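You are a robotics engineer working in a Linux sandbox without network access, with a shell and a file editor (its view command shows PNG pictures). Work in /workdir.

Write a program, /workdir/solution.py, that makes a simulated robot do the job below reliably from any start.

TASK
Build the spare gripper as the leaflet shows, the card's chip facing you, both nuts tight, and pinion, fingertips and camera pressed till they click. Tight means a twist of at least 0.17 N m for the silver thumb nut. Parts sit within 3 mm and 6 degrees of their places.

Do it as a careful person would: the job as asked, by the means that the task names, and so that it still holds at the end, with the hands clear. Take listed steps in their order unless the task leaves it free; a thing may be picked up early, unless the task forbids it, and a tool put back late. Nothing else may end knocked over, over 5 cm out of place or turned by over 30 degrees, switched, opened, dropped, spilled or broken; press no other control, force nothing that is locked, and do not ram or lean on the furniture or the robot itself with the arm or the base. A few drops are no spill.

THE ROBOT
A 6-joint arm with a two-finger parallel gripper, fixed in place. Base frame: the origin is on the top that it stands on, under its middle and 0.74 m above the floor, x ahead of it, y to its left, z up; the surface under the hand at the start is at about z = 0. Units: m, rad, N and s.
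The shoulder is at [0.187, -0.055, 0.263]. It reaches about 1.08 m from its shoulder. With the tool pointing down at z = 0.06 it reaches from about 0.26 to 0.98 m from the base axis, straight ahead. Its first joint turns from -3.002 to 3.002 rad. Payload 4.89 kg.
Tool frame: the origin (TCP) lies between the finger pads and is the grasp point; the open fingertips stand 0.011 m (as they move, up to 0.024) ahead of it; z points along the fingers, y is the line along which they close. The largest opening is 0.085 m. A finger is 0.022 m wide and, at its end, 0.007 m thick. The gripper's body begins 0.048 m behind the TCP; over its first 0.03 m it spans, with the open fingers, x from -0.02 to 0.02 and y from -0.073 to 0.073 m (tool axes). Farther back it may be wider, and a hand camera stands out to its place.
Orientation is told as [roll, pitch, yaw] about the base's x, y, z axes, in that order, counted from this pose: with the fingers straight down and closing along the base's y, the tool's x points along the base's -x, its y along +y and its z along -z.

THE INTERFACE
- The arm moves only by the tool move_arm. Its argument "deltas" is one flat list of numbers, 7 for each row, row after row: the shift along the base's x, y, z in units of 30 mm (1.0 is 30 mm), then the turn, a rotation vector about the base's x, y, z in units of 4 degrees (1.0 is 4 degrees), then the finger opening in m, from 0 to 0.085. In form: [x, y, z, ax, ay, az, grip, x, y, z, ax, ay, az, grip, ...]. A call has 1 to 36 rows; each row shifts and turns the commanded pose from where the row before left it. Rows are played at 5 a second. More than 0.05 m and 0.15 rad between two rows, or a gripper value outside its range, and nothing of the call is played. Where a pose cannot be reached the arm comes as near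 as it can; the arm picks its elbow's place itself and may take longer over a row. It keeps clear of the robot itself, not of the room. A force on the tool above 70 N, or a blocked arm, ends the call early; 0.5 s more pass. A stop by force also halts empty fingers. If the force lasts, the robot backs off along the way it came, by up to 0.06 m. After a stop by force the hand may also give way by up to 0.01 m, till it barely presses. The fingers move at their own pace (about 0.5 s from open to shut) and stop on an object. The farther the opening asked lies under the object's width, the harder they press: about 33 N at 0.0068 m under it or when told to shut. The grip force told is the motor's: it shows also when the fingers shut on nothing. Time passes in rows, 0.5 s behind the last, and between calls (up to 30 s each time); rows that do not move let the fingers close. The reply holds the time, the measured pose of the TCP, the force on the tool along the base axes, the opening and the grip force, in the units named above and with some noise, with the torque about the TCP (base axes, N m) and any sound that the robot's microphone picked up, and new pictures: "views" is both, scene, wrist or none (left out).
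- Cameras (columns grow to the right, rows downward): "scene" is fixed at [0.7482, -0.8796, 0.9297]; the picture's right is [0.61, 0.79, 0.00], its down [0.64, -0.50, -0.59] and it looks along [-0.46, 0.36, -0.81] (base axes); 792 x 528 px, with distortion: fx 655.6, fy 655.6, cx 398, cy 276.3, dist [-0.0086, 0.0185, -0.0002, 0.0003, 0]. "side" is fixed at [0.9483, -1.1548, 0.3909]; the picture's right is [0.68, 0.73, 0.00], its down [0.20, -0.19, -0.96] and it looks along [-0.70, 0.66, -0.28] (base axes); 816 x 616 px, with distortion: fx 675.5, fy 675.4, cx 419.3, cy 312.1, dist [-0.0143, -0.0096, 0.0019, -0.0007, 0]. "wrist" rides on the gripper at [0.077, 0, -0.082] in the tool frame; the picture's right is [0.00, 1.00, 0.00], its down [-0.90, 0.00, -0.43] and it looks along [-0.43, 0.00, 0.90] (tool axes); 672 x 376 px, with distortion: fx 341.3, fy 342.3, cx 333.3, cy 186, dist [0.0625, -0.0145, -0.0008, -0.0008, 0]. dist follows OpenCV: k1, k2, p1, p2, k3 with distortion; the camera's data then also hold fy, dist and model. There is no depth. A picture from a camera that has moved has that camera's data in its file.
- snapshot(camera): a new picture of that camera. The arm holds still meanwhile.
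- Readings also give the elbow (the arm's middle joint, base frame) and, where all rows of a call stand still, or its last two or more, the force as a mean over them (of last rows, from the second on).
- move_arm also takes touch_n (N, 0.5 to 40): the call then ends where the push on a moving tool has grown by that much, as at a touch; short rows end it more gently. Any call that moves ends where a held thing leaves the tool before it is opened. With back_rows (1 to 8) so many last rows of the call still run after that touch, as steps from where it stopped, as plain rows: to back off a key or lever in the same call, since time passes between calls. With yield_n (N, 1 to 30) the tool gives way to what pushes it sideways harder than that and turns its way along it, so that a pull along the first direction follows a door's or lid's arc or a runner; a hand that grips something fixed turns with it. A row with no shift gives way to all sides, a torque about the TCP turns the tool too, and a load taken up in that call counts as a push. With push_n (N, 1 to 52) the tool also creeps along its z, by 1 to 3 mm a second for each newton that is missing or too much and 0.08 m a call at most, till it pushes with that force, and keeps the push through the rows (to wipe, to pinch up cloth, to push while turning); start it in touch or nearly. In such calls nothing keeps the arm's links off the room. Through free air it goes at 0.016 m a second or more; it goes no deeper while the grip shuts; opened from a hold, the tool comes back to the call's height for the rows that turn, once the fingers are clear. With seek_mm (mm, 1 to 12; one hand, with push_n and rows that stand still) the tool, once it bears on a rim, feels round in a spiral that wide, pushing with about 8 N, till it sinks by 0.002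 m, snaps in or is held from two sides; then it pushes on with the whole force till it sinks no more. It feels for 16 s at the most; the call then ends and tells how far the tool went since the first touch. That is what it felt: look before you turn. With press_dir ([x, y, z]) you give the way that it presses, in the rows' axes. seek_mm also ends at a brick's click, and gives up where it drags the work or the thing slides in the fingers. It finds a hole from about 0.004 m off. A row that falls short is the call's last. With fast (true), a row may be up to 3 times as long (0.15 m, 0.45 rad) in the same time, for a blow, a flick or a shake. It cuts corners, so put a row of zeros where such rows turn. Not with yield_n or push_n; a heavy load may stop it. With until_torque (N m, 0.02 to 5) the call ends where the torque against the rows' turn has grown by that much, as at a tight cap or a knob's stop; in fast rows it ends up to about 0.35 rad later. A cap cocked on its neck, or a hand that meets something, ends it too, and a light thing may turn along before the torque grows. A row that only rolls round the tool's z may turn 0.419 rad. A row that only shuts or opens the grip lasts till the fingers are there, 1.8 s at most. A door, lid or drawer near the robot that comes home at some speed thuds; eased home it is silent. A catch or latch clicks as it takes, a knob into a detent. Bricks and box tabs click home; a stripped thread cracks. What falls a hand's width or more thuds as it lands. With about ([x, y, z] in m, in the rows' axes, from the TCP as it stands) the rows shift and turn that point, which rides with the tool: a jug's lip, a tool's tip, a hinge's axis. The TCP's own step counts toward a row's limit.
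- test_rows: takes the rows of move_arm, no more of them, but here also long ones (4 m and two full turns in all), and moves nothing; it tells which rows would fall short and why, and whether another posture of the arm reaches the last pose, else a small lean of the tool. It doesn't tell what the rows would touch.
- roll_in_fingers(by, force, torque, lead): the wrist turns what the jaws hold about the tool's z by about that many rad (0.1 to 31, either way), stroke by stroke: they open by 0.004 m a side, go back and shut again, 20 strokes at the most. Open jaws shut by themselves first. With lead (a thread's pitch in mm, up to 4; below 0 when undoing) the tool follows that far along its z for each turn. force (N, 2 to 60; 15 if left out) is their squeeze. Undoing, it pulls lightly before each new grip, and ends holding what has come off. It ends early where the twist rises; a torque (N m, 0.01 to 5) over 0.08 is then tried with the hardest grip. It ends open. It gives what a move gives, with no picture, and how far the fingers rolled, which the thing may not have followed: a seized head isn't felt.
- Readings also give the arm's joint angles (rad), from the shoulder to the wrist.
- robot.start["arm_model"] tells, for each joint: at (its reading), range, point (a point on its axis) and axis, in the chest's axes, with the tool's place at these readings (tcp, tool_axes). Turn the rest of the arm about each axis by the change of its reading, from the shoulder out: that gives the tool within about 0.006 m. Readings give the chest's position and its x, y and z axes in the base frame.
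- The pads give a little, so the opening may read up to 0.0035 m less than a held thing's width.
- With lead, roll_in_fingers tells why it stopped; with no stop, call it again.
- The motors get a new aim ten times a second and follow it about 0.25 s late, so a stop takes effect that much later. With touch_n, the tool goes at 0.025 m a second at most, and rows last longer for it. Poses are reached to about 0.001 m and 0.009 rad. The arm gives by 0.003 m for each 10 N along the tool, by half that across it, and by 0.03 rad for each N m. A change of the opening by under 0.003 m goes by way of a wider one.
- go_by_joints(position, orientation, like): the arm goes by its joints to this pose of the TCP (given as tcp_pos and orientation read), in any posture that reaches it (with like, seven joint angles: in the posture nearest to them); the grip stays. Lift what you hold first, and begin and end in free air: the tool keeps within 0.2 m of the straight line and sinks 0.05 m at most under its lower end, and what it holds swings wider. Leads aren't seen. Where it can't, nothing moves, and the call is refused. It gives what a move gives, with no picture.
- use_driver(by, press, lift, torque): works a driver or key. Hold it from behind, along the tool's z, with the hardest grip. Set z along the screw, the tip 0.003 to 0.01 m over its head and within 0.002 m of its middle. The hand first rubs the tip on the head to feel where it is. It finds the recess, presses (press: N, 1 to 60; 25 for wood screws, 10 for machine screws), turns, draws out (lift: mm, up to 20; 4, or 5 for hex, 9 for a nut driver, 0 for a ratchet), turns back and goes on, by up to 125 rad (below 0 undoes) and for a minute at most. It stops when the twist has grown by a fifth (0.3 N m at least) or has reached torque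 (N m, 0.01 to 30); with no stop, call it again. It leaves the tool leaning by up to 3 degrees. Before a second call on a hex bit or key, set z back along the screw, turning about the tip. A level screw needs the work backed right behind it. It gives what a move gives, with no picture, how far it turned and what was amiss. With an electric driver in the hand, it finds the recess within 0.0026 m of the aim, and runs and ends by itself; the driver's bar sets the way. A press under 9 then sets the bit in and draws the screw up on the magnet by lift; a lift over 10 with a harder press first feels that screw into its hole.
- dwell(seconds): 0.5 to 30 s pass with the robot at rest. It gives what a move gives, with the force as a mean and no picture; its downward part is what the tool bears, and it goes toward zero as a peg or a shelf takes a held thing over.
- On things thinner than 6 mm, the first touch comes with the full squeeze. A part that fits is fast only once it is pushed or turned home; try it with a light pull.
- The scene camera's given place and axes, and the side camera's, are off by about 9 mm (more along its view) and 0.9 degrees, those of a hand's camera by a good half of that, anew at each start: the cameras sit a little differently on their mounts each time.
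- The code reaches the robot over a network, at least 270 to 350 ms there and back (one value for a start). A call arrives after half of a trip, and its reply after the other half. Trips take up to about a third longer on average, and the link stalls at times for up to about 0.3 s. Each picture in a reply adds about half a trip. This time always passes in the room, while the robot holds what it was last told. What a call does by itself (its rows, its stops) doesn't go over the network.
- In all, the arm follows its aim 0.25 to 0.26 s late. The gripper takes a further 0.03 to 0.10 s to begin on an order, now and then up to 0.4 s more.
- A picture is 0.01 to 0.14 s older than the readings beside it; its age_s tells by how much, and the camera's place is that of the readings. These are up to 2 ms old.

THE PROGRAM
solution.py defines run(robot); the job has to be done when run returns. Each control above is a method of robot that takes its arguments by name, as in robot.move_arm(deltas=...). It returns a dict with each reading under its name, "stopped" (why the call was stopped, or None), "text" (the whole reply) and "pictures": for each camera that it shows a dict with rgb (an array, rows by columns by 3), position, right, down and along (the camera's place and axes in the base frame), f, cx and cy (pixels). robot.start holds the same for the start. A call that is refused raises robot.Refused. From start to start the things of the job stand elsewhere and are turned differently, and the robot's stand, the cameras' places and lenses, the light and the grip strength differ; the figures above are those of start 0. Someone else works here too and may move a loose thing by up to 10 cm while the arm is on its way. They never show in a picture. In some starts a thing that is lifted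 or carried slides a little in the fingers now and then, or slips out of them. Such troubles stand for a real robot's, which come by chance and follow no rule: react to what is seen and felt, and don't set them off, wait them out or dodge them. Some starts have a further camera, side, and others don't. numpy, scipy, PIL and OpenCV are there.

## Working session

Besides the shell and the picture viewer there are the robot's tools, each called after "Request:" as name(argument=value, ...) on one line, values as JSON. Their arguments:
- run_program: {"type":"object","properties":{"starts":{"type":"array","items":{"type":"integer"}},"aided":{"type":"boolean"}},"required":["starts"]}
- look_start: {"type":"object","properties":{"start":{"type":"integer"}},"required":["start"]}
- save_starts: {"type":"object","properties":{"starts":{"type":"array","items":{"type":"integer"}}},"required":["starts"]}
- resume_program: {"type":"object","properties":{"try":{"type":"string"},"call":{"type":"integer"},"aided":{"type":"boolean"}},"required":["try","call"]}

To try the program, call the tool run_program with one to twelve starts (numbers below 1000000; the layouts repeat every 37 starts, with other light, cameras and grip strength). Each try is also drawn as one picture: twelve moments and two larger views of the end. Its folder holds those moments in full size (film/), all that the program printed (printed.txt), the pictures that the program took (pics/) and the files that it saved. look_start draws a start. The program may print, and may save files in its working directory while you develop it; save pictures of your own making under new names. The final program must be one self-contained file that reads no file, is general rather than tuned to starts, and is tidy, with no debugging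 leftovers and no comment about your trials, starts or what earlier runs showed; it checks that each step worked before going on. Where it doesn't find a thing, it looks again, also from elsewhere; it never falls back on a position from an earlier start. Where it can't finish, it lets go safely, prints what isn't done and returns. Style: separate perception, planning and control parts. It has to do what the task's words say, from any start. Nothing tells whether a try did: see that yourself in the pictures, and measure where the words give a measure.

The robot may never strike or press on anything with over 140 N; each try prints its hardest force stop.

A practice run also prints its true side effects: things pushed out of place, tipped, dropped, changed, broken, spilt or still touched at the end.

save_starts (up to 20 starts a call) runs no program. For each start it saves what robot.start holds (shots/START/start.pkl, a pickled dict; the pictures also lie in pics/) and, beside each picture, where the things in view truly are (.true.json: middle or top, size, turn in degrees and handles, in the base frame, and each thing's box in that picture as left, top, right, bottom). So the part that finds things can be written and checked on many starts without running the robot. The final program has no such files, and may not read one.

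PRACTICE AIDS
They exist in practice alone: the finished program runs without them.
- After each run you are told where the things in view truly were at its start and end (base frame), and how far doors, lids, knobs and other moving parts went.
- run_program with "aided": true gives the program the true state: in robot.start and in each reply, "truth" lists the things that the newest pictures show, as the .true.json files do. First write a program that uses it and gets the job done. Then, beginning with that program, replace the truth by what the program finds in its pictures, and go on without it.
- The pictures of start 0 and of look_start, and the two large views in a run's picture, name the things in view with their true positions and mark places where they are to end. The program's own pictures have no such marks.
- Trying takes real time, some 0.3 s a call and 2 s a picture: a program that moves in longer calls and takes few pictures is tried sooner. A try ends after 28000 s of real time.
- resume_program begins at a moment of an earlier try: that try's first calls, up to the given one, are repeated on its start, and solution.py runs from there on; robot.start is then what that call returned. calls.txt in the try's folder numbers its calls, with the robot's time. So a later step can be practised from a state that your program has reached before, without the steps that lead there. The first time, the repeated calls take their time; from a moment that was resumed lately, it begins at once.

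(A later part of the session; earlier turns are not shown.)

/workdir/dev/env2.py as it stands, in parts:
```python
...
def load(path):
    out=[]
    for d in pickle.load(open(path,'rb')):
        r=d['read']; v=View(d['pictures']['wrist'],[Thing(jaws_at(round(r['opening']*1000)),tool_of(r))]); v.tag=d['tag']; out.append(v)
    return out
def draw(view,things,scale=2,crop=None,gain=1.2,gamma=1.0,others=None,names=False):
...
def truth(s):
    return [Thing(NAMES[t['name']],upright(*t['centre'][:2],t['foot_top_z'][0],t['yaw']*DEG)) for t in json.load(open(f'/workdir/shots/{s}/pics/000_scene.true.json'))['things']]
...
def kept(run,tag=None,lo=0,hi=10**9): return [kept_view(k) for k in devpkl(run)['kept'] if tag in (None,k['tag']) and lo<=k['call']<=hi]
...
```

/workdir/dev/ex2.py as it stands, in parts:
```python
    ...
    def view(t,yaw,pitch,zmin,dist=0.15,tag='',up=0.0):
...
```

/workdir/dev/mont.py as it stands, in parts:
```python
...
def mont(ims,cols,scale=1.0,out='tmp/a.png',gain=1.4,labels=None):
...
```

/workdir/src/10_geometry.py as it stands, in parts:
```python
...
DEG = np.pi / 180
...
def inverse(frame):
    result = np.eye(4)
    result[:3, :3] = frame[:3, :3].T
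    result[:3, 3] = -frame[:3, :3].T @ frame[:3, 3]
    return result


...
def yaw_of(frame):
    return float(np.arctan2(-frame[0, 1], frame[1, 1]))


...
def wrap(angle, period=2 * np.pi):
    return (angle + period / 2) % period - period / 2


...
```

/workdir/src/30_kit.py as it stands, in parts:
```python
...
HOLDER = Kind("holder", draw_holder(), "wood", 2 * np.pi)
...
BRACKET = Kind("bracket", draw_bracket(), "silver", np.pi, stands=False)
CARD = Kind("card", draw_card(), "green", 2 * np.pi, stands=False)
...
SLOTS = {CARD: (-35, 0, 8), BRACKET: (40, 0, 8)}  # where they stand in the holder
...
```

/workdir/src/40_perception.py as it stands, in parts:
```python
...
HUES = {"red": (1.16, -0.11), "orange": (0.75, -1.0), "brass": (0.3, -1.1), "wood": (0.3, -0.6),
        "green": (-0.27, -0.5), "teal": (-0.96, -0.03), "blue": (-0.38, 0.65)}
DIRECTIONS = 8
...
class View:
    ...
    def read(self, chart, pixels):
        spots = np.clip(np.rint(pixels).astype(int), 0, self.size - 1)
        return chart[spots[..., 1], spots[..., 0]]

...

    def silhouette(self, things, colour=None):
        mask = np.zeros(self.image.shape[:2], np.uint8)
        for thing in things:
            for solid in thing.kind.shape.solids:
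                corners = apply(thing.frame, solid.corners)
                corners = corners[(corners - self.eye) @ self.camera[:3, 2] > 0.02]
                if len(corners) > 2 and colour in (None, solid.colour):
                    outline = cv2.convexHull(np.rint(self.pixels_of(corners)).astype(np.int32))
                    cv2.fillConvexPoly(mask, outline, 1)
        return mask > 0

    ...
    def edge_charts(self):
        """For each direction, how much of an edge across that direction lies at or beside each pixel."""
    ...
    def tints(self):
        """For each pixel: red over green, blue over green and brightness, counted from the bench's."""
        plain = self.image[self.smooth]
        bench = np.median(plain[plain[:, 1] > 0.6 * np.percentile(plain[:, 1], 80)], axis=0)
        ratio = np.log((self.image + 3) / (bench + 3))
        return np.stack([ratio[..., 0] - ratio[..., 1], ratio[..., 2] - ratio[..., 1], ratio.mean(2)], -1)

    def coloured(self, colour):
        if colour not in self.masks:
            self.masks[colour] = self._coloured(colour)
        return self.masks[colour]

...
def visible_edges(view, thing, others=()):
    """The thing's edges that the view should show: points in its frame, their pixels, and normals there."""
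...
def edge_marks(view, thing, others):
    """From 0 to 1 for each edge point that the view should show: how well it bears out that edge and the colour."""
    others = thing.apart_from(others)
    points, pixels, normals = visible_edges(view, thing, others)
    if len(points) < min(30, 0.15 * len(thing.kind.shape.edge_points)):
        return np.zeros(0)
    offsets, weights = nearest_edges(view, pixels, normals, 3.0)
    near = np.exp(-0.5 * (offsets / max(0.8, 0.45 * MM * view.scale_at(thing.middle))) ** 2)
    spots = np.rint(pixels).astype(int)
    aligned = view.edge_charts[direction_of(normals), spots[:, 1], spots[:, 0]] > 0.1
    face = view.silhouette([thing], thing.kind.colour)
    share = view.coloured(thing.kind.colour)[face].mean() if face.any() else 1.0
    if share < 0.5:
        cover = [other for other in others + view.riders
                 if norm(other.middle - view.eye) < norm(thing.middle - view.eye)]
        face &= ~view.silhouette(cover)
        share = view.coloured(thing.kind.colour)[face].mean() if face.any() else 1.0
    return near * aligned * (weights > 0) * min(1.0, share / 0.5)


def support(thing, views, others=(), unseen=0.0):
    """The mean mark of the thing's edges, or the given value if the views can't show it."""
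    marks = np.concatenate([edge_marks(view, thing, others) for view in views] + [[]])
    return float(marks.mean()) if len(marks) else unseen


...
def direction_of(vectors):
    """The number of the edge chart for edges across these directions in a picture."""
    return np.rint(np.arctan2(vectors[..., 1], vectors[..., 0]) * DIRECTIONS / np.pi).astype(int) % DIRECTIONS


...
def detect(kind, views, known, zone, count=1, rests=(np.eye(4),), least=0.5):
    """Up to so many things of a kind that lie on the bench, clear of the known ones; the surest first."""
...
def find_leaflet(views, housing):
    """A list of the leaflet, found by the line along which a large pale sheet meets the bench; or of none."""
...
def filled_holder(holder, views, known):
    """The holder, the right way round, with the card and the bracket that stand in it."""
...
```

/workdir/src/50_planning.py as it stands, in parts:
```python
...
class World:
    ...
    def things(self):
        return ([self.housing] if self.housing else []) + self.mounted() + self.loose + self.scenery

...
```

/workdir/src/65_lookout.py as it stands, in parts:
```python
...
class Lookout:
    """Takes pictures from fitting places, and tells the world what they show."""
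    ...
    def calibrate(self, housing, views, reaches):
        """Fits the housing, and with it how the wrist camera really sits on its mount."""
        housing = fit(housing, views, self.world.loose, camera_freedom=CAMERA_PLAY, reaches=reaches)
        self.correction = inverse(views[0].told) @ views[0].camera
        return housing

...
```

View /workdir/runs/018_start0/film.png

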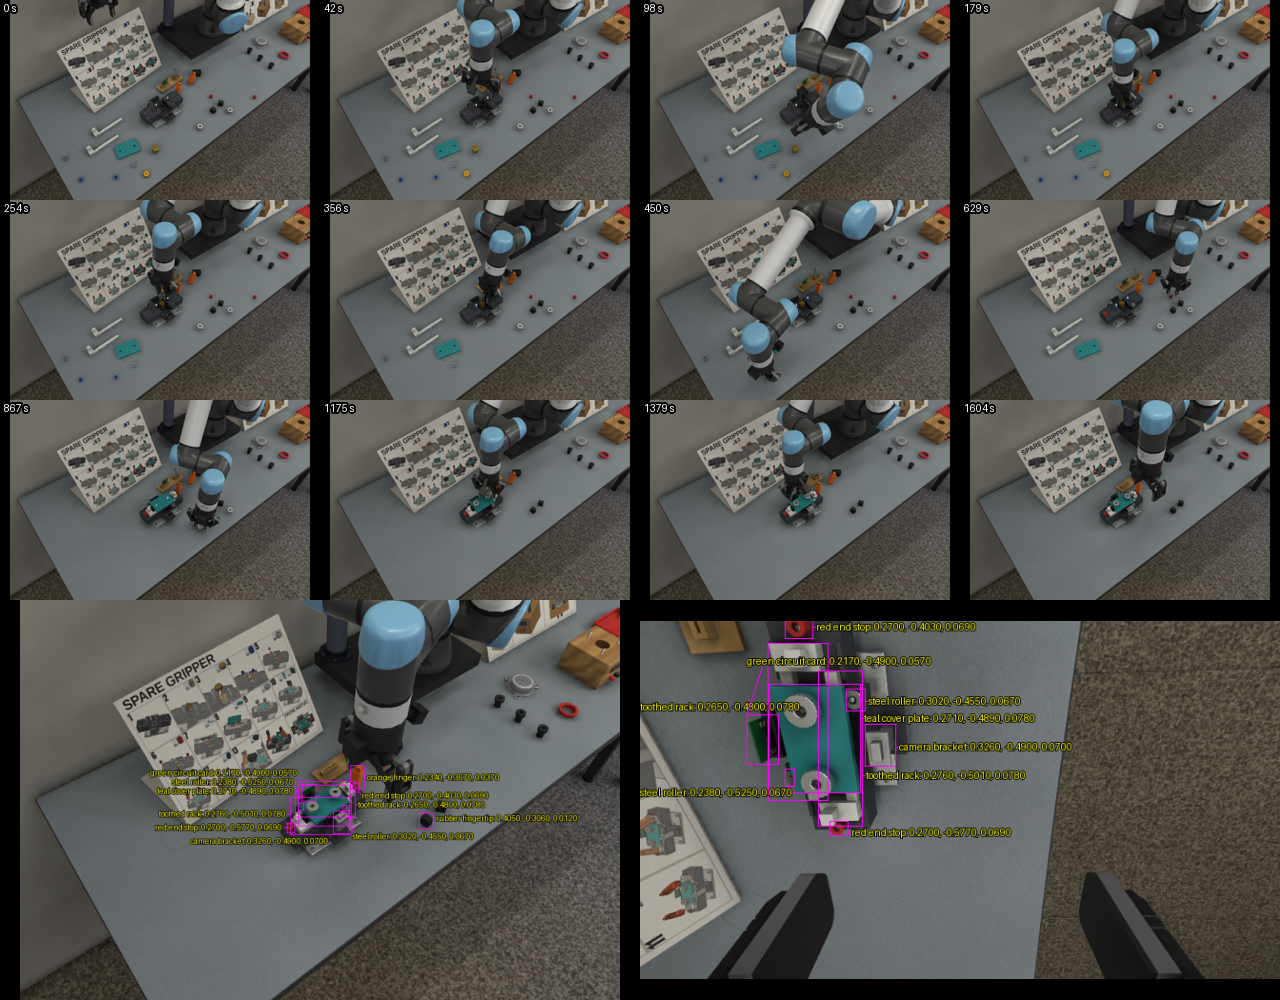

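```bash
cd /workdir && export OMP_NUM_THREADS=1 OPENBLAS_NUM_THREADS=1 && cat dev/mont.py && cat > tmp/h1.py <<'E'
exec(open('dev/env2.py').read())
vs=[v for v in kept('018_start0',None,371,402)]
ims=[]
for v in vs:
    t=v.things[0]
    face=v.silhouette([t],'green')
    tt=v.tints[face]
    print(v.tag,v.call,support(t,[v],v.others),'share',v.coloured('green')[face].mean(),np.round(np.percentile(tt,[25,50,75],axis=0)*100))
    a=draw(v,[t],4,crop=25,gain=1.3,gamma=0.7,others=v.others); ims.append(a)
cv2.imwrite('tmp/a.png',mont(ims,1500)[...,::-1]) if False else None
import inspect
H=max(i.shape[0] for i in ims); W=max(i.shape[1] for i in ims)
rows=[np.hstack([cv2.copyMakeBorder(i,0,H-i.shape[0],0,W-i.shape[1],0) for i in (ims+[ims[0]*0]*5)[k:k+5]]) for k in range(0,len(ims),5)]
im=np.vstack(rows); im=cv2.resize(im,None,fx=1800/im.shape[1],fy=1800/im.shape[1],interpolation=cv2.INTER_AREA)
cv2.imwrite('tmp/a.png',im[...,::-1])
E
python3 tmp/h1.py
```

```text
import pickle,cv2,numpy as np,sys
def mont(ims,cols,scale=1.0,out='tmp/a.png',gain=1.4,labels=None):
    ims=[cv2.resize(cv2.convertScaleAbs(np.ascontiguousarray(i[:,:,::-1]),alpha=gain),None,fx=scale,fy=scale,interpolation=cv2.INTER_CUBIC if scale>1 else cv2.INTER_AREA) for i in ims]
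    h=max(i.shape[0] for i in ims); w=max(i.shape[1] for i in ims)
    ims=[np.pad(i,((0,h-i.shape[0]),(0,w-i.shape[1]),(0,0))) for i in ims]
    if labels:
        for i,l in zip(ims,labels): cv2.putText(i,str(l),(4,18),0,0.6,(0,255,255),2)
    while len(ims)%cols: ims.append(np.zeros_like(ims[0]))
    cv2.imwrite(out,np.vstack([np.hstack(ims[i:i+cols]) for i in range(0,len(ims),cols)]))
sight 372 0.5285639169423317 share 0.34291799787007454 [[-57. -59. -77.]
 [-16. -54. -63.]
 [ 22. -44. -36.]]
sight 373 0.2308338812876631 share 0.14194373401534527 [[-82. -63. -87.]
 [-51. -57. -79.]
 [ 13. -46. -47.]]
sight 376 0.17084710258015287 share 0.09700111069974084 [[ -88.  -64. -100.]
 [ -66.  -59.  -89.]
 [  11.  -48.  -67.]]
hold 378 0.1727632616413506 share 0.12490743026413231 [[ -91.  -61. -126.]
 [ -76.  -57. -100.]
 [ -21.  -44.  -83.]]
hold 380 0.1652233431386046 share 0.11638459651704684 [[-126.  -63. -146.]
 [-107.  -60. -123.]
 [ -32.  -45. -108.]]
hold 386 0.1547842875910573 share 0.10690204732131911 [[-133.  -70. -183.]
 [-100.  -65. -164.]
 [ -17.  -45. -143.]]
placed 395 0.0686711386435761 share 0.05458596360935759 [[-102.  -64. -209.]
 [ -43.  -45. -162.]
 [   1.    1. -137.]]
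placed 397 0.050130628798992806 share 0.06459948320413436 [[-104.  -66. -211.]
 [ -38.  -44. -163.]
 [   1.   -0. -137.]]
placed 399 0.12227256086264861 share 0.1111111111111111 [[ -44.  -35. -117.]
 [ -31.  -25.  -92.]
 [ -23.  -19.  -71.]]
placed 401 0.022251594703434505 share 0.013739324173783884 [[ -84.  -56. -146.]
 [ -74.  -51. -128.]
 [ -47.  -38. -120.]]
```

View /workdir/tmp/a.png

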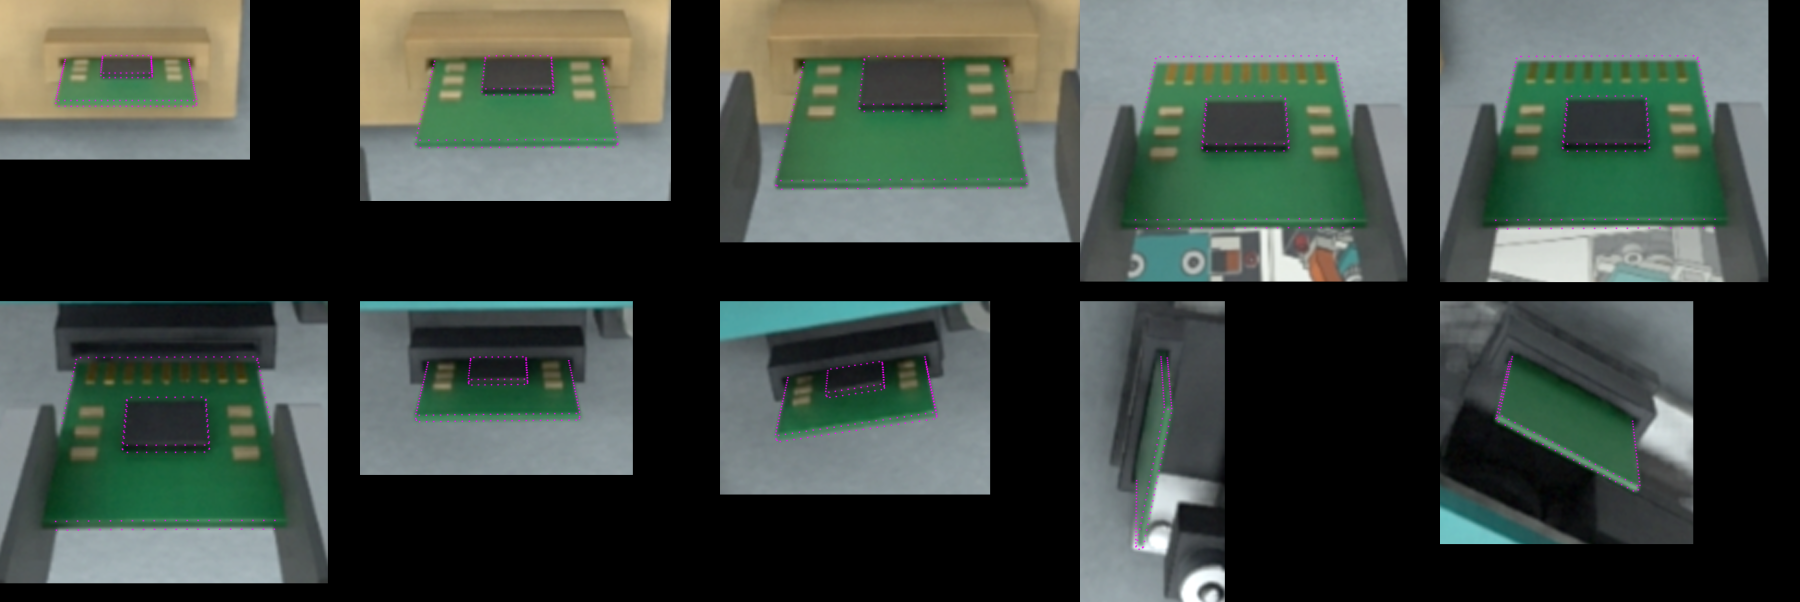

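```bash
cd /workdir && export OMP_NUM_THREADS=1 OPENBLAS_NUM_THREADS=1 && head -c 1500 runs/018_start0/calls.txt; echo; awk 'NR>28 && NR<100' runs/018_start0/calls.txt | cut -c1-150; cat tmp/g6.py; ls tmp/*.py | tail -40
```

```text
1 0.4 s test_rows
2 5.7 s move_arm
3 10.0 s test_rows
4 14.9 s move_arm
5 16.2 s test_rows
6 21.5 s move_arm
7 22.8 s test_rows
8 28.0 s move_arm
9 29.4 s test_rows
10 34.7 s move_arm
11 36.3 s test_rows
12 41.5 s move_arm
13 44.7 s test_rows
14 52.9 s move_arm
15 56.4 s move_arm
16 57.1 s test_rows
17 62.4 s move_arm
18 63.1 s test_rows
19 71.2 s move_arm
20 79.2 s move_arm
21 80.8 s move_arm
22 81.5 s test_rows
23 89.7 s move_arm
24 97.7 s move_arm
25 98.3 s test_rows
26 103.2 s move_arm
27 103.8 s test_rows
28 108.7 s move_arm
29 109.3 s test_rows
30 114.1 s move_arm
31 144.6 s test_rows
32 151.7 s move_arm
33 156.2 s move_arm
34 159.7 s move_arm
35 160.8 s move_arm
36 162.8 s move_arm
37 167.1 s move_arm
38 168.6 s test_rows
39 173.2 s move_arm
40 178.6 s move_arm
41 179.6 s move_arm
42 180.6 s move_arm
43 181.7 s move_arm
44 182.7 s move_arm
45 183.8 s move_arm
46 186.4 s move_arm
47 188.2 s move_arm
48 189.6 s move_arm
49 191.3 s move_arm
50 192.9 s move_arm
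51 194.5 s move_arm
52 196.2 s move_arm
53 199.9 s move_arm
54 202.2 s test_rows
55 208.0 s move_arm
56 214.2 s move_arm
57 217.2 s move_arm
58 218.2 s move_arm
59 220.4 s move_arm
60 224.6 s move_arm
61 226.2 s test_rows
62 231.6 s move_arm
63 235.7 s move_arm
64 236.8 s move_arm
65 237.8 s move_arm
66 238.8 s move_arm
67 239.8 s move_arm
68 240.8 s move_arm
69 244.0 s move_arm
70 245.8 s move_arm
71 247.2 s move_arm
72 248.8 s move_arm
73 250.5 s move_arm
74 254.1 s move_arm
75 257.5 s test_rows
76 263.2 s move_ar
29 109.3 s test_rows
30 114.1 s move_arm
31 144.6 s test_rows
32 151.7 s move_arm
33 156.2 s move_arm
34 159.7 s move_arm
35 160.8 s move_arm
36 162.8 s move_arm
37 167.1 s move_arm
38 168.6 s test_rows
39 173.2 s move_arm
40 178.6 s move_arm
41 179.6 s move_arm
42 180.6 s move_arm
43 181.7 s move_arm
44 182.7 s move_arm
45 183.8 s move_arm
46 186.4 s move_arm
47 188.2 s move_arm
48 189.6 s move_arm
49 191.3 s move_arm
50 192.9 s move_arm
51 194.5 s move_arm
52 196.2 s move_arm
53 199.9 s move_arm
54 202.2 s test_rows
55 208.0 s move_arm
56 214.2 s move_arm
57 217.2 s move_arm
58 218.2 s move_arm
59 220.4 s move_arm
60 224.6 s move_arm
61 226.2 s test_rows
62 231.6 s move_arm
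63 235.7 s move_arm
64 236.8 s move_arm
65 237.8 s move_arm
66 238.8 s move_arm
67 239.8 s move_arm
68 240.8 s move_arm
69 244.0 s move_arm
70 245.8 s move_arm
71 247.2 s move_arm
72 248.8 s move_arm
73 250.5 s move_arm
74 254.1 s move_arm
75 257.5 s test_rows
76 263.2 s move_arm
77 269.1 s move_arm
78 272.2 s move_arm
79 273.4 s move_arm
80 275.4 s move_arm
81 279.7 s move_arm
82 281.1 s test_rows
83 286.6 s move_arm
84 289.8 s move_arm
85 290.9 s move_arm
86 291.9 s move_arm
87 297.4 s move_arm
88 299.2 s move_arm
89 300.7 s move_arm
90 302.3 s move_arm
91 304.0 s move_arm
92 305.6 s move_arm
93 309.2 s move_arm
94 313.5 s test_rows
95 319.2 s move_arm
96 325.1 s move_arm
97 328.4 s move_arm
98 329.4 s move_arm
99 330.4 s move_arm
exec(open('dev/env2.py').read())
def world_of(run,name):
    b,model=state(run,name); return World(b['mounted']['housing'],[],loose=b['loose'],scenery=b['scenery']),model
def plan_all(w,model,verbose=True):
  out=[]
  for step in STEPS:
    t0=time.time()
    if not any(t.kind is step.kind for t in w.loose): w.done.append(step.name); out.append(step.name+' absent'); continue
    pick=next(picks_for(model,w,step),None)
    if pick is None: out.append(step.name+' NONE'); w.loose.remove([t for t in w.loose if t.kind is step.kind][0]); w.done.append(step.name); continue
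    w.loose.remove(pick.site.part)
    put=next(puts_for(model,w,targets(w,step),pick.grip))
    g=pick.grip; tip=apply(g.tool,(0,0,fingertip_lead(g.width)))*1000
    out.append(f"{step.name:16s} w{g.width*1000:.0f} tip{tip} m{g.merit:.2f} pick y{yaw_of(pick.tool)/DEG:.0f} l{lean_of(pick.tool)/DEG:.0f} {pick.merit:.2f} put {'goal' if put.site.step else 'BENCH'} y{yaw_of(put.tool)/DEG:.0f} {put.merit:.2f} {time.time()-t0:.1f}s")
    w.done.append(step.name)
  return out
if __name__=='__main__' and len(sys.argv)>1:
    w,model=world_of(sys.argv[1],'motor'); print('\n'.join(plan_all(w,model)))
tmp/a.py
tmp/c1.py
tmp/c2.py
tmp/cal.py
tmp/col.py
tmp/d1.py
tmp/d2.py
tmp/d3.py
tmp/g1.py
tmp/g2.py
tmp/g3.py
tmp/g4.py
tmp/g5.py
tmp/g6.py
tmp/h.py
tmp/h1.py
tmp/h2.py
tmp/leaf.py
tmp/m.py
tmp/p.py
tmp/p1.py
tmp/p2.py
tmp/r1.py
tmp/stats.py
tmp/t.py
tmp/v1.py
tmp/v2.py
```

```bash
cd /workdir && export OMP_NUM_THREADS=1 OPENBLAS_NUM_THREADS=1 && ls -t tmp/*.py | head -8; for f in $(ls -t tmp/*.py | head -4 | tail -3); do echo "== $f"; head -30 $f; done
```

```text
tmp/h1.py
tmp/a.py
tmp/g6.py
tmp/r1.py
tmp/v2.py
tmp/c2.py
tmp/c1.py
tmp/v1.py
== tmp/a.py
exec(open('dev/env2.py').read())
for run in ('013_start0','015_start5','015_start9','015_start10'):
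    hv=kept(run,'housing'); sv=kept(run,'survey'); t0=time.time()
    L=Lookout.__new__(Lookout); w=L.world=World(hv[0].things[0])
    w.scenery=find_leaflet(sv[:1],w.housing); l0=w.scenery
    w.housing=L.calibrate(w.housing,hv+sv,(6,4,3,2,1.5,1.5))
    w.scenery=find_leaflet(sv,w.housing); ok=L.find_parts(sv)
    print(run,ok,len(w.loose),[(l.frame[:2,3]*1000,round(yaw_of(l.frame)/DEG)) for l in l0+w.scenery],round(time.time()-t0),' '.join(f"{t.kind.name[:4]}{support(t,sv,w.things):.2f}" for t in w.loose))
    tr=truth(int(run.split('start')[1]))
    print('  err',[(t.kind.name[:4],round(min([norm((t.middle-u.middle)[:2]) for u in w.loose if u.kind is t.kind]+[1])*1000,1)) for t in tr if min([norm((t.middle-u.middle)[:2]) for u in w.loose if u.kind is t.kind]+[1])>0.0015], chip_is_opposite([t for t in w.loose if t.kind is CARD][0],sv,w.things))
== tmp/g6.py
exec(open('dev/env2.py').read())
def world_of(run,name):
    b,model=state(run,name); return World(b['mounted']['housing'],[],loose=b['loose'],scenery=b['scenery']),model
def plan_all(w,model,verbose=True):
  out=[]
  for step in STEPS:
    t0=time.time()
    if not any(t.kind is step.kind for t in w.loose): w.done.append(step.name); out.append(step.name+' absent'); continue
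    pick=next(picks_for(model,w,step),None)
    if pick is None: out.append(step.name+' NONE'); w.loose.remove([t for t in w.loose if t.kind is step.kind][0]); w.done.append(step.name); continue
    w.loose.remove(pick.site.part)
    put=next(puts_for(model,w,targets(w,step),pick.grip))
    g=pick.grip; tip=apply(g.tool,(0,0,fingertip_lead(g.width)))*1000
    out.append(f"{step.name:16s} w{g.width*1000:.0f} tip{tip} m{g.merit:.2f} pick y{yaw_of(pick.tool)/DEG:.0f} l{lean_of(pick.tool)/DEG:.0f} {pick.merit:.2f} put {'goal' if put.site.step else 'BENCH'} y{yaw_of(put.tool)/DEG:.0f} {put.merit:.2f} {time.time()-t0:.1f}s")
    w.done.append(step.name)
  return out
if __name__=='__main__' and len(sys.argv)>1:
    w,model=world_of(sys.argv[1],'motor'); print('\n'.join(plan_all(w,model)))
== tmp/r1.py
exec(open('dev/env2.py').read())
for k in KINDS.values():
    if k not in(HOUSING,LEAFLET,HOLDER): print(k.name,[(np.round(-r[2,:3],2).tolist(),round(r[2,3]*1000,1)) for r in k.rests[1:]])
```

```bash
cd /workdir && export OMP_NUM_THREADS=1 OPENBLAS_NUM_THREADS=1 && cp tmp/a.py dev/surveytest.py && python3 - <<'E'
import re
p='src/40_perception.py'; s=open(p).read()
old=s[s.index("    face = view.silhouette([thing], thing.kind.colour)\n    share"):s.index("def support(")]
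new='''    beside = pixels + np.array([-2, 0, 2])[:, None, None] * normals
    share = view.read(view.coloured(thing.kind.colour), beside).any(0).mean()
    return near * aligned * (weights > 0) * min(1.0, share / 0.6)


'''
s=s.replace(old,new)
s=s.replace('"green": (-0.27, -0.5)','"green": (-0.65, -0.58)')
s=s.replace('''    spots = np.rint(pixels).astype(int)
    aligned = view.edge_charts[direction_of(normals), spots[:, 1], spots[:, 0]] > 0.1
''','''    columns, rows = np.rint(pixels).astype(int).T
    aligned = view.edge_charts[direction_of(normals), rows, columns] > 0.1
''')
s=s.replace("def silhouette(self, things, colour=None):","def silhouette(self, things):").replace("if len(corners) > 2 and colour in (None, solid.colour):","if len(corners) > 2:")
open(p,'w').write(s)
E
grep -n "silhouette" src/*.py; python3 tmp/h1.py 2>&1 | grep -v "^ \[" | cut -c1-60; timeout 500 python3 dev/surveytest.py
```

```text
src/40_perception.py:71:    def silhouette(self, things):
src/40_perception.py:346:        free = view.bench & ~view.silhouette(list(known) + view.riders)
Traceback (most recent call last):
  File "/workdir/tmp/h1.py", line 6, in <module>
    face=v.silhouette([t],'green')
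TypeError: View.silhouette() takes 2 positional arguments bu
013_start0 True 21 [(array([  68.5, -521.5]), 7), (array([  67.3, -518.7]), 7)] 37 cove0.87 hold0.77 card0.23 brac0.71 fing0.86 fing0.83 moto0.76 pini0.77 spac0.94 spac0.93 end 0.96 end 0.94 came0.75 fing0.93 fing0.78 rack0.84 rack0.83 thum0.81 thum0.74 roll0.83 roll0.76
  err [] None
015_start5 True 21 [(array([  74.9, -595.8]), -14), (array([  73.8, -594.8]), -14)] 38 cove0.93 hold0.77 card0.31 brac0.29 fing0.81 fing0.81 moto0.83 pini0.69 spac0.94 spac0.94 end 0.96 end 0.95 came0.71 fing0.84 fing0.80 rack0.83 rack0.80 thum0.82 thum0.77 roll0.83 roll0.82
  err [('brac', np.float64(3.3)), ('pini', np.float64(1.6))] None
015_start9 True 21 [(array([-115.6, -695.6]), 8), (array([ 104.9, -510.9]), 8)] 37 cove0.88 hold0.78 card0.08 brac0.77 fing0.81 fing0.78 moto0.81 pini0.77 spac0.95 spac0.95 end 0.95 end 0.93 came0.72 fing0.83 fing0.81 rack0.83 rack0.81 thum0.82 thum0.80 roll0.84 roll0.79
  err [('card', np.float64(2.0))] None
015_start10 True 21 [(array([  64. , -608.7]), -12), (array([  63.5, -605.9]), -11)] 44 cove0.91 hold0.78 card0.13 brac0.74 fing0.84 fing0.80 moto0.70 pini0.68 spac0.94 spac0.93 end 0.93 end 0.91 came0.69 fing0.88 fing0.83 rack0.82 rack0.72 thum0.84 thum0.76 roll0.76 roll0.69
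  err [('roll', np.float64(1.9))] None
```

```bash
cd /workdir && export OMP_NUM_THREADS=1 OPENBLAS_NUM_THREADS=1 && cat > tmp/h2.py <<'E'
exec(open('dev/env2.py').read())
ims=[];lab=[]
for run in ('013_start0','015_start5','015_start9','015_start10'):
    hv=kept(run,'housing'); sv=kept(run,'survey'); 
    L=Lookout.__new__(Lookout); w=L.world=World(hv[0].things[0])
    w.housing=L.calibrate(w.housing,hv+sv,(6,4,3,2,1.5,1.5))
    h=detect(HOLDER,sv,w.things,L.work_area)[0]
    way=filled_holder(h,sv,w.things)
    tr=[t for t in truth(int(run.split('start')[1])) if t.kind in SLOTS]
    for t in tr: print(run,t.kind.name,(inverse(way[0].frame)@t.frame)[:3,3]*1000, round(wrap(yaw_of(t.frame)-yaw_of(way[0].frame))/DEG,1))
    n=0
    for v in sv:
        if len(visible_edges(v,way[0])[0])>60 and n<3:
            n+=1; ims.append(draw(v,way,4,crop=10,gain=1.0,gamma=0.8)); lab.append(run[-7:]+' '+' '.join(f"{support(t,[v],way):.2f}" for t in way))
mont(ims,6,0.8,gain=1.2,labels=lab)
E
python3 tmp/h2.py
```

```text
013_start0 card [-34.7  -0.7   8. ] 0.0
013_start0 bracket [40.5  0.   8. ] 0.0
015_start5 card [-35.2  -0.1   8. ] -0.1
015_start5 bracket [40.1 -3.3  7. ] -0.1
015_start9 card [-34.9  -2.    8. ] 0.5
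015_start9 bracket [40.4 -0.5  8. ] 0.5
015_start10 card [-35.2  -0.6   8. ] -0.3
015_start10 bracket [40.3  1.   8. ] -0.3
```

View /workdir/tmp/a.png

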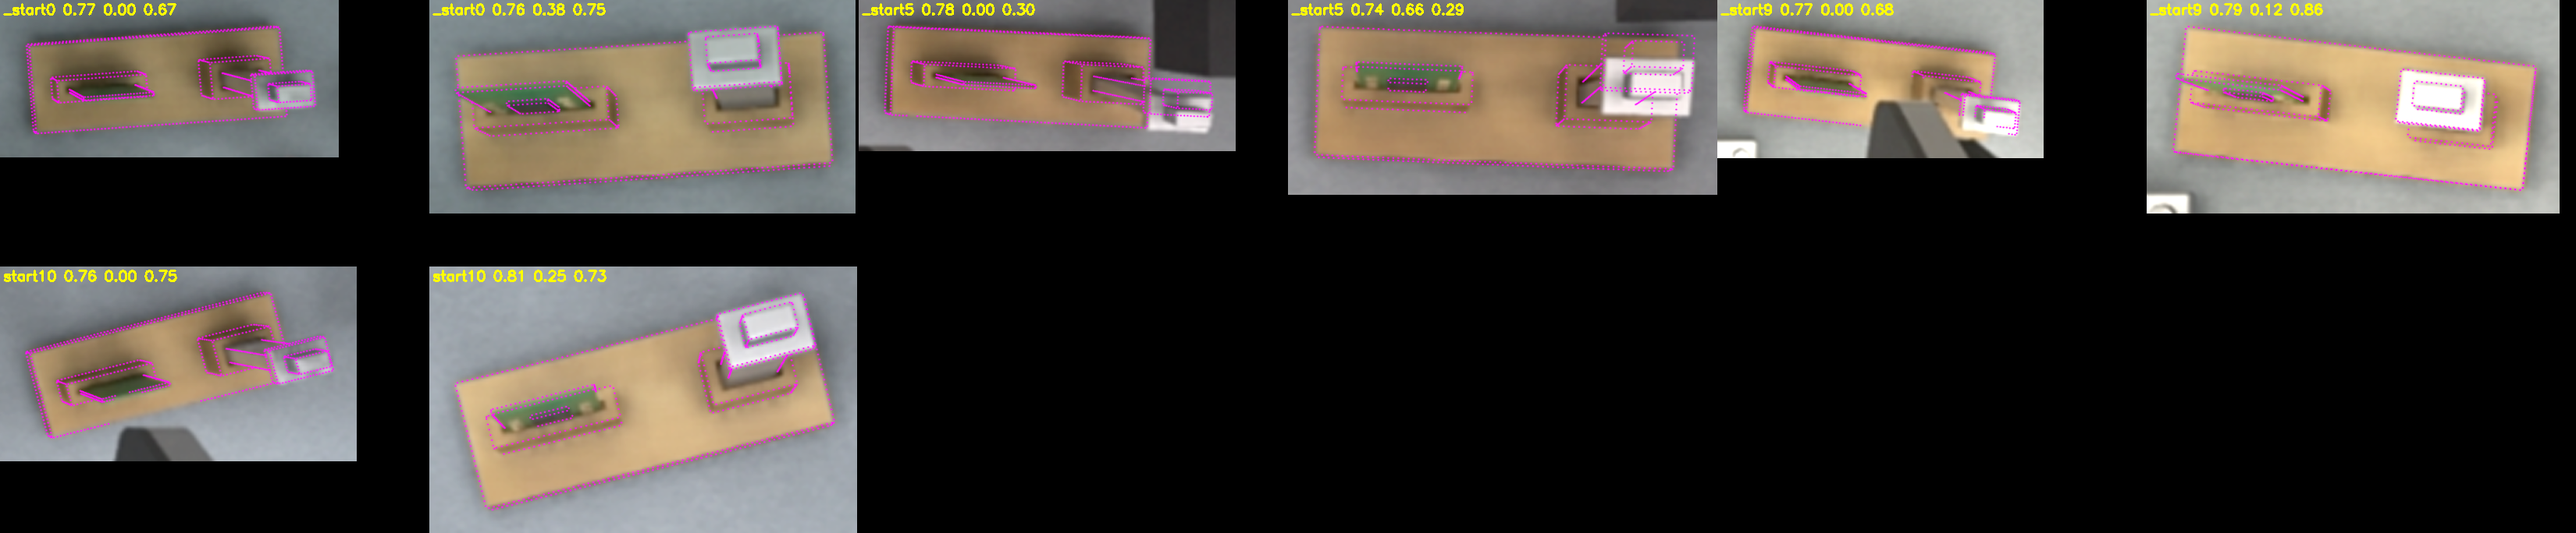

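```bash
cd /workdir && export OMP_NUM_THREADS=1 OPENBLAS_NUM_THREADS=1 && cat > tmp/h3.py <<'E'
exec(open('dev/env2.py').read())
out=[]
for s in range(40):
    tr={t.kind:t for t in truth(s)}
    if CARD in tr and BRACKET in tr:
        d=(inverse(tr[CARD].frame)@tr[BRACKET].frame); out.append((s,np.round(d[:3,3]*1000,1).tolist(),round(yaw_of(d)/DEG),round(yaw_of(tr[CARD].frame)/DEG)))
print(out)
sv=kept('015_start9','survey'); hv=kept('015_start9','housing')
v=sv[0]
l=find_leaflet([v],hv[0].things[0])
pale=(v.coloured("white") & (v.tints[..., 2] > 0.15))
mont([draw(v,l,1),np.dstack([pale*200]*3).astype(np.uint8)],2,1.0,gain=1)
E
python3 tmp/h3.py
```

```text
[(0, [75.2, 0.8, 0.0], 0, 94), (1, [74.8, 0.8, 0.0], 0, 119), (2, [74.8, 0.7, 0.0], 0, 81), (3, [75.3, 1.8, 0.0], 0, 94), (4, [75.2, 1.1, 0.0], 0, 103), (5, [75.3, -3.1, -1.0], 0, 87), (6, [75.5, 1.3, 0.0], 0, 57), (7, [74.3, 2.1, 0.0], 0, 83), (8, [74.7, 1.7, 0.0], 0, 81), (9, [75.3, 0.9, 0.0], 0, 84), (10, [75.4, 2.1, 0.0], 0, 103), (11, [74.7, 1.7, 0.0], 0, 81), (12, [74.7, -2.0, -1.0], 0, 67), (13, [74.9, 1.7, 0.0], 0, 70), (14, [74.5, 1.4, 0.0], 0, 82), (15, [75.3, 0.5, 0.0], 0, 109), (16, [75.1, 0.9, 0.0], 0, 87), (17, [75.1, 0.4, 0.0], 0, 92), (18, [74.0, -2.2, -1.0], 0, 94), (19, [75.3, 2.2, 0.0], 0, 83), (20, [75.4, 1.2, 0.0], 0, 83), (21, [74.7, 0.8, 0.0], 0, 77), (22, [75.1, -2.8, -1.0], 0, 106), (23, [75.0, 2.3, 0.0], 0, 89), (24, [75.3, 1.8, 0.0], 0, 94), (25, [75.3, 0.9, 0.0], 0, 100), (26, [74.9, 1.2, 0.0], 0, 76), (27, [75.2, 1.6, 0.0], 0, 85), (28, [75.3, 1.3, 0.0], 0, 72), (29, [75.5, 0.6, 0.0], 0, 101), (30, [75.1, 0.9, 0.0], 0, 87), (31, [75.0, 1.0, 0.0], 0, 90), (32, [74.8, 2.3, 0.0], 0, 111), (33, [75.5, 0.7, 0.0], 0, 78), (34, [75.0, 0.3, 0.0], 0, 89), (35, [75.0, 1.0, 0.0], 0, 80), (36, [75.3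, 0.9, 0.0], 0, 84), (37, [75.2, 0.8, 0.0], 0, 94), (38, [74.8, 0.8, 0.0], 0, 119), (39, [74.8, 0.7, 0.0], 0, 81)]
```

View /workdir/tmp/a.png

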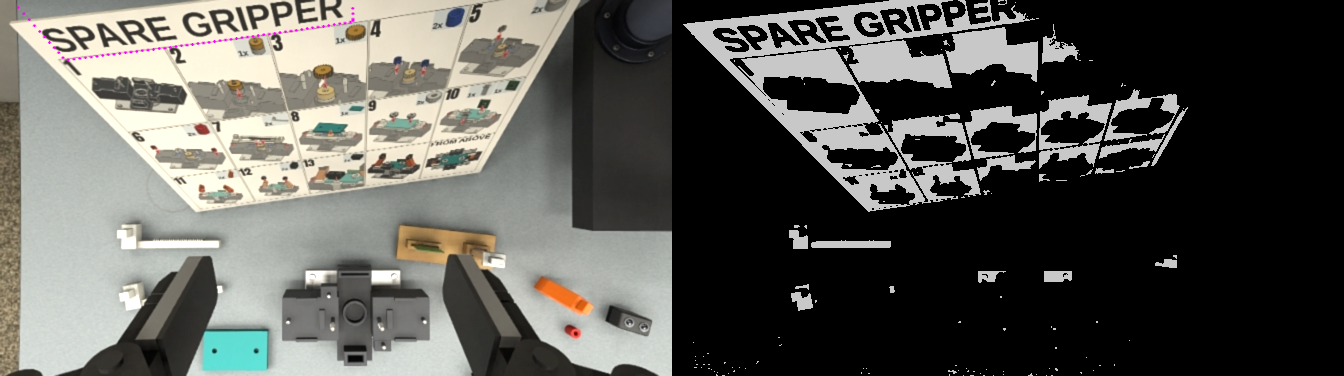

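```bash
cd /workdir && export OMP_NUM_THREADS=1 OPENBLAS_NUM_THREADS=1 && cat > tmp/h3.py <<'E'
exec(open('dev/env2.py').read())
ims=[]
sets=[(r,kept(r,'survey')[:1],kept(r,'housing')[0].things[0]) for r in ('013_start0','015_start5','015_start6','015_start9','015_start10','018_start0')]
for s in (1,2,3,4,8,12,13):
    vs=load(f'runs/009_start{s}/log.pkl'); 
    best=max(vs,key=lambda v:(v.coloured('white')&(v.tints[...,2]>0.15)).sum())
    sets.append((s,[best],sets[0][2]))
for r,sv,h in sets:
    v=sv[0]; t=cv2.blur(v.tints,(3,3))
    warm=t[...,0]-t[...,1]
    pale=(warm>0.08)&(warm<0.4)&(t[...,2]>-0.2)
    old=v.coloured('white')&(v.tints[...,2]>0.15)
    print(r,np.round(np.percentile(v.tints[old],[10,50,90],axis=0).T*100).tolist(), np.round(np.percentile(warm[v.bench&v.smooth&~old],[10,50,90])*100))
    ims+= [v.image.astype(np.uint8),np.dstack([pale*200,pale*200,old*200]).astype(np.uint8)]
mont(ims,6,0.5,gain=1.2)
E
python3 tmp/h3.py
```

```text
013_start0 [[0.0, 8.0, 8.0], [-8.0, -7.0, -0.0], [17.0, 38.0, 45.0]] [-1.  0.  5.]
015_start5 [[5.0, 7.0, 8.0], [-8.0, -8.0, -6.0], [26.0, 40.0, 44.0]] [-1.  1.  8.]
015_start6 [[5.0, 7.0, 8.0], [-8.0, -7.0, -5.0], [17.0, 27.0, 33.0]] [-1.  0.  4.]
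015_start9 [[6.0, 7.0, 8.0], [-7.0, -6.0, -5.0], [17.0, 23.0, 30.0]] [-1. -0.  7.]
015_start10 [[1.0, 8.0, 8.0], [-9.0, -8.0, -1.0], [18.0, 34.0, 40.0]] [-0.  1.  7.]
018_start0 [[0.0, 8.0, 8.0], [-8.0, -7.0, -0.0], [17.0, 38.0, 45.0]] [-1.  0.  5.]
1 [[1.0, 1.0, 6.0], [-6.0, -1.0, -1.0], [16.0, 17.0, 25.0]] [-1.  0.  1.]
2 [[5.0, 6.0, 7.0], [-7.0, -6.0, -3.0], [23.0, 35.0, 52.0]] [-1. -0.  4.]
3 [[6.0, 7.0, 8.0], [-8.0, -7.0, -6.0], [25.0, 36.0, 44.0]] [-0.  1.  7.]
4 [[2.0, 4.0, 7.0], [-7.0, -6.0, 0.0], [20.0, 42.0, 47.0]] [-1.  1. 10.]
8 [[1.0, 7.0, 8.0], [-8.0, -7.0, -0.0], [16.0, 39.0, 50.0]] [-0.  1.  6.]
12 [[4.0, 7.0, 8.0], [-8.0, -7.0, -1.0], [18.0, 32.0, 43.0]] [-0.  0.  5.]
13 [[4.0, 6.0, 7.0], [-7.0, -6.0, -3.0], [18.0, 33.0, 53.0]] [-1.  0.  5.]
```

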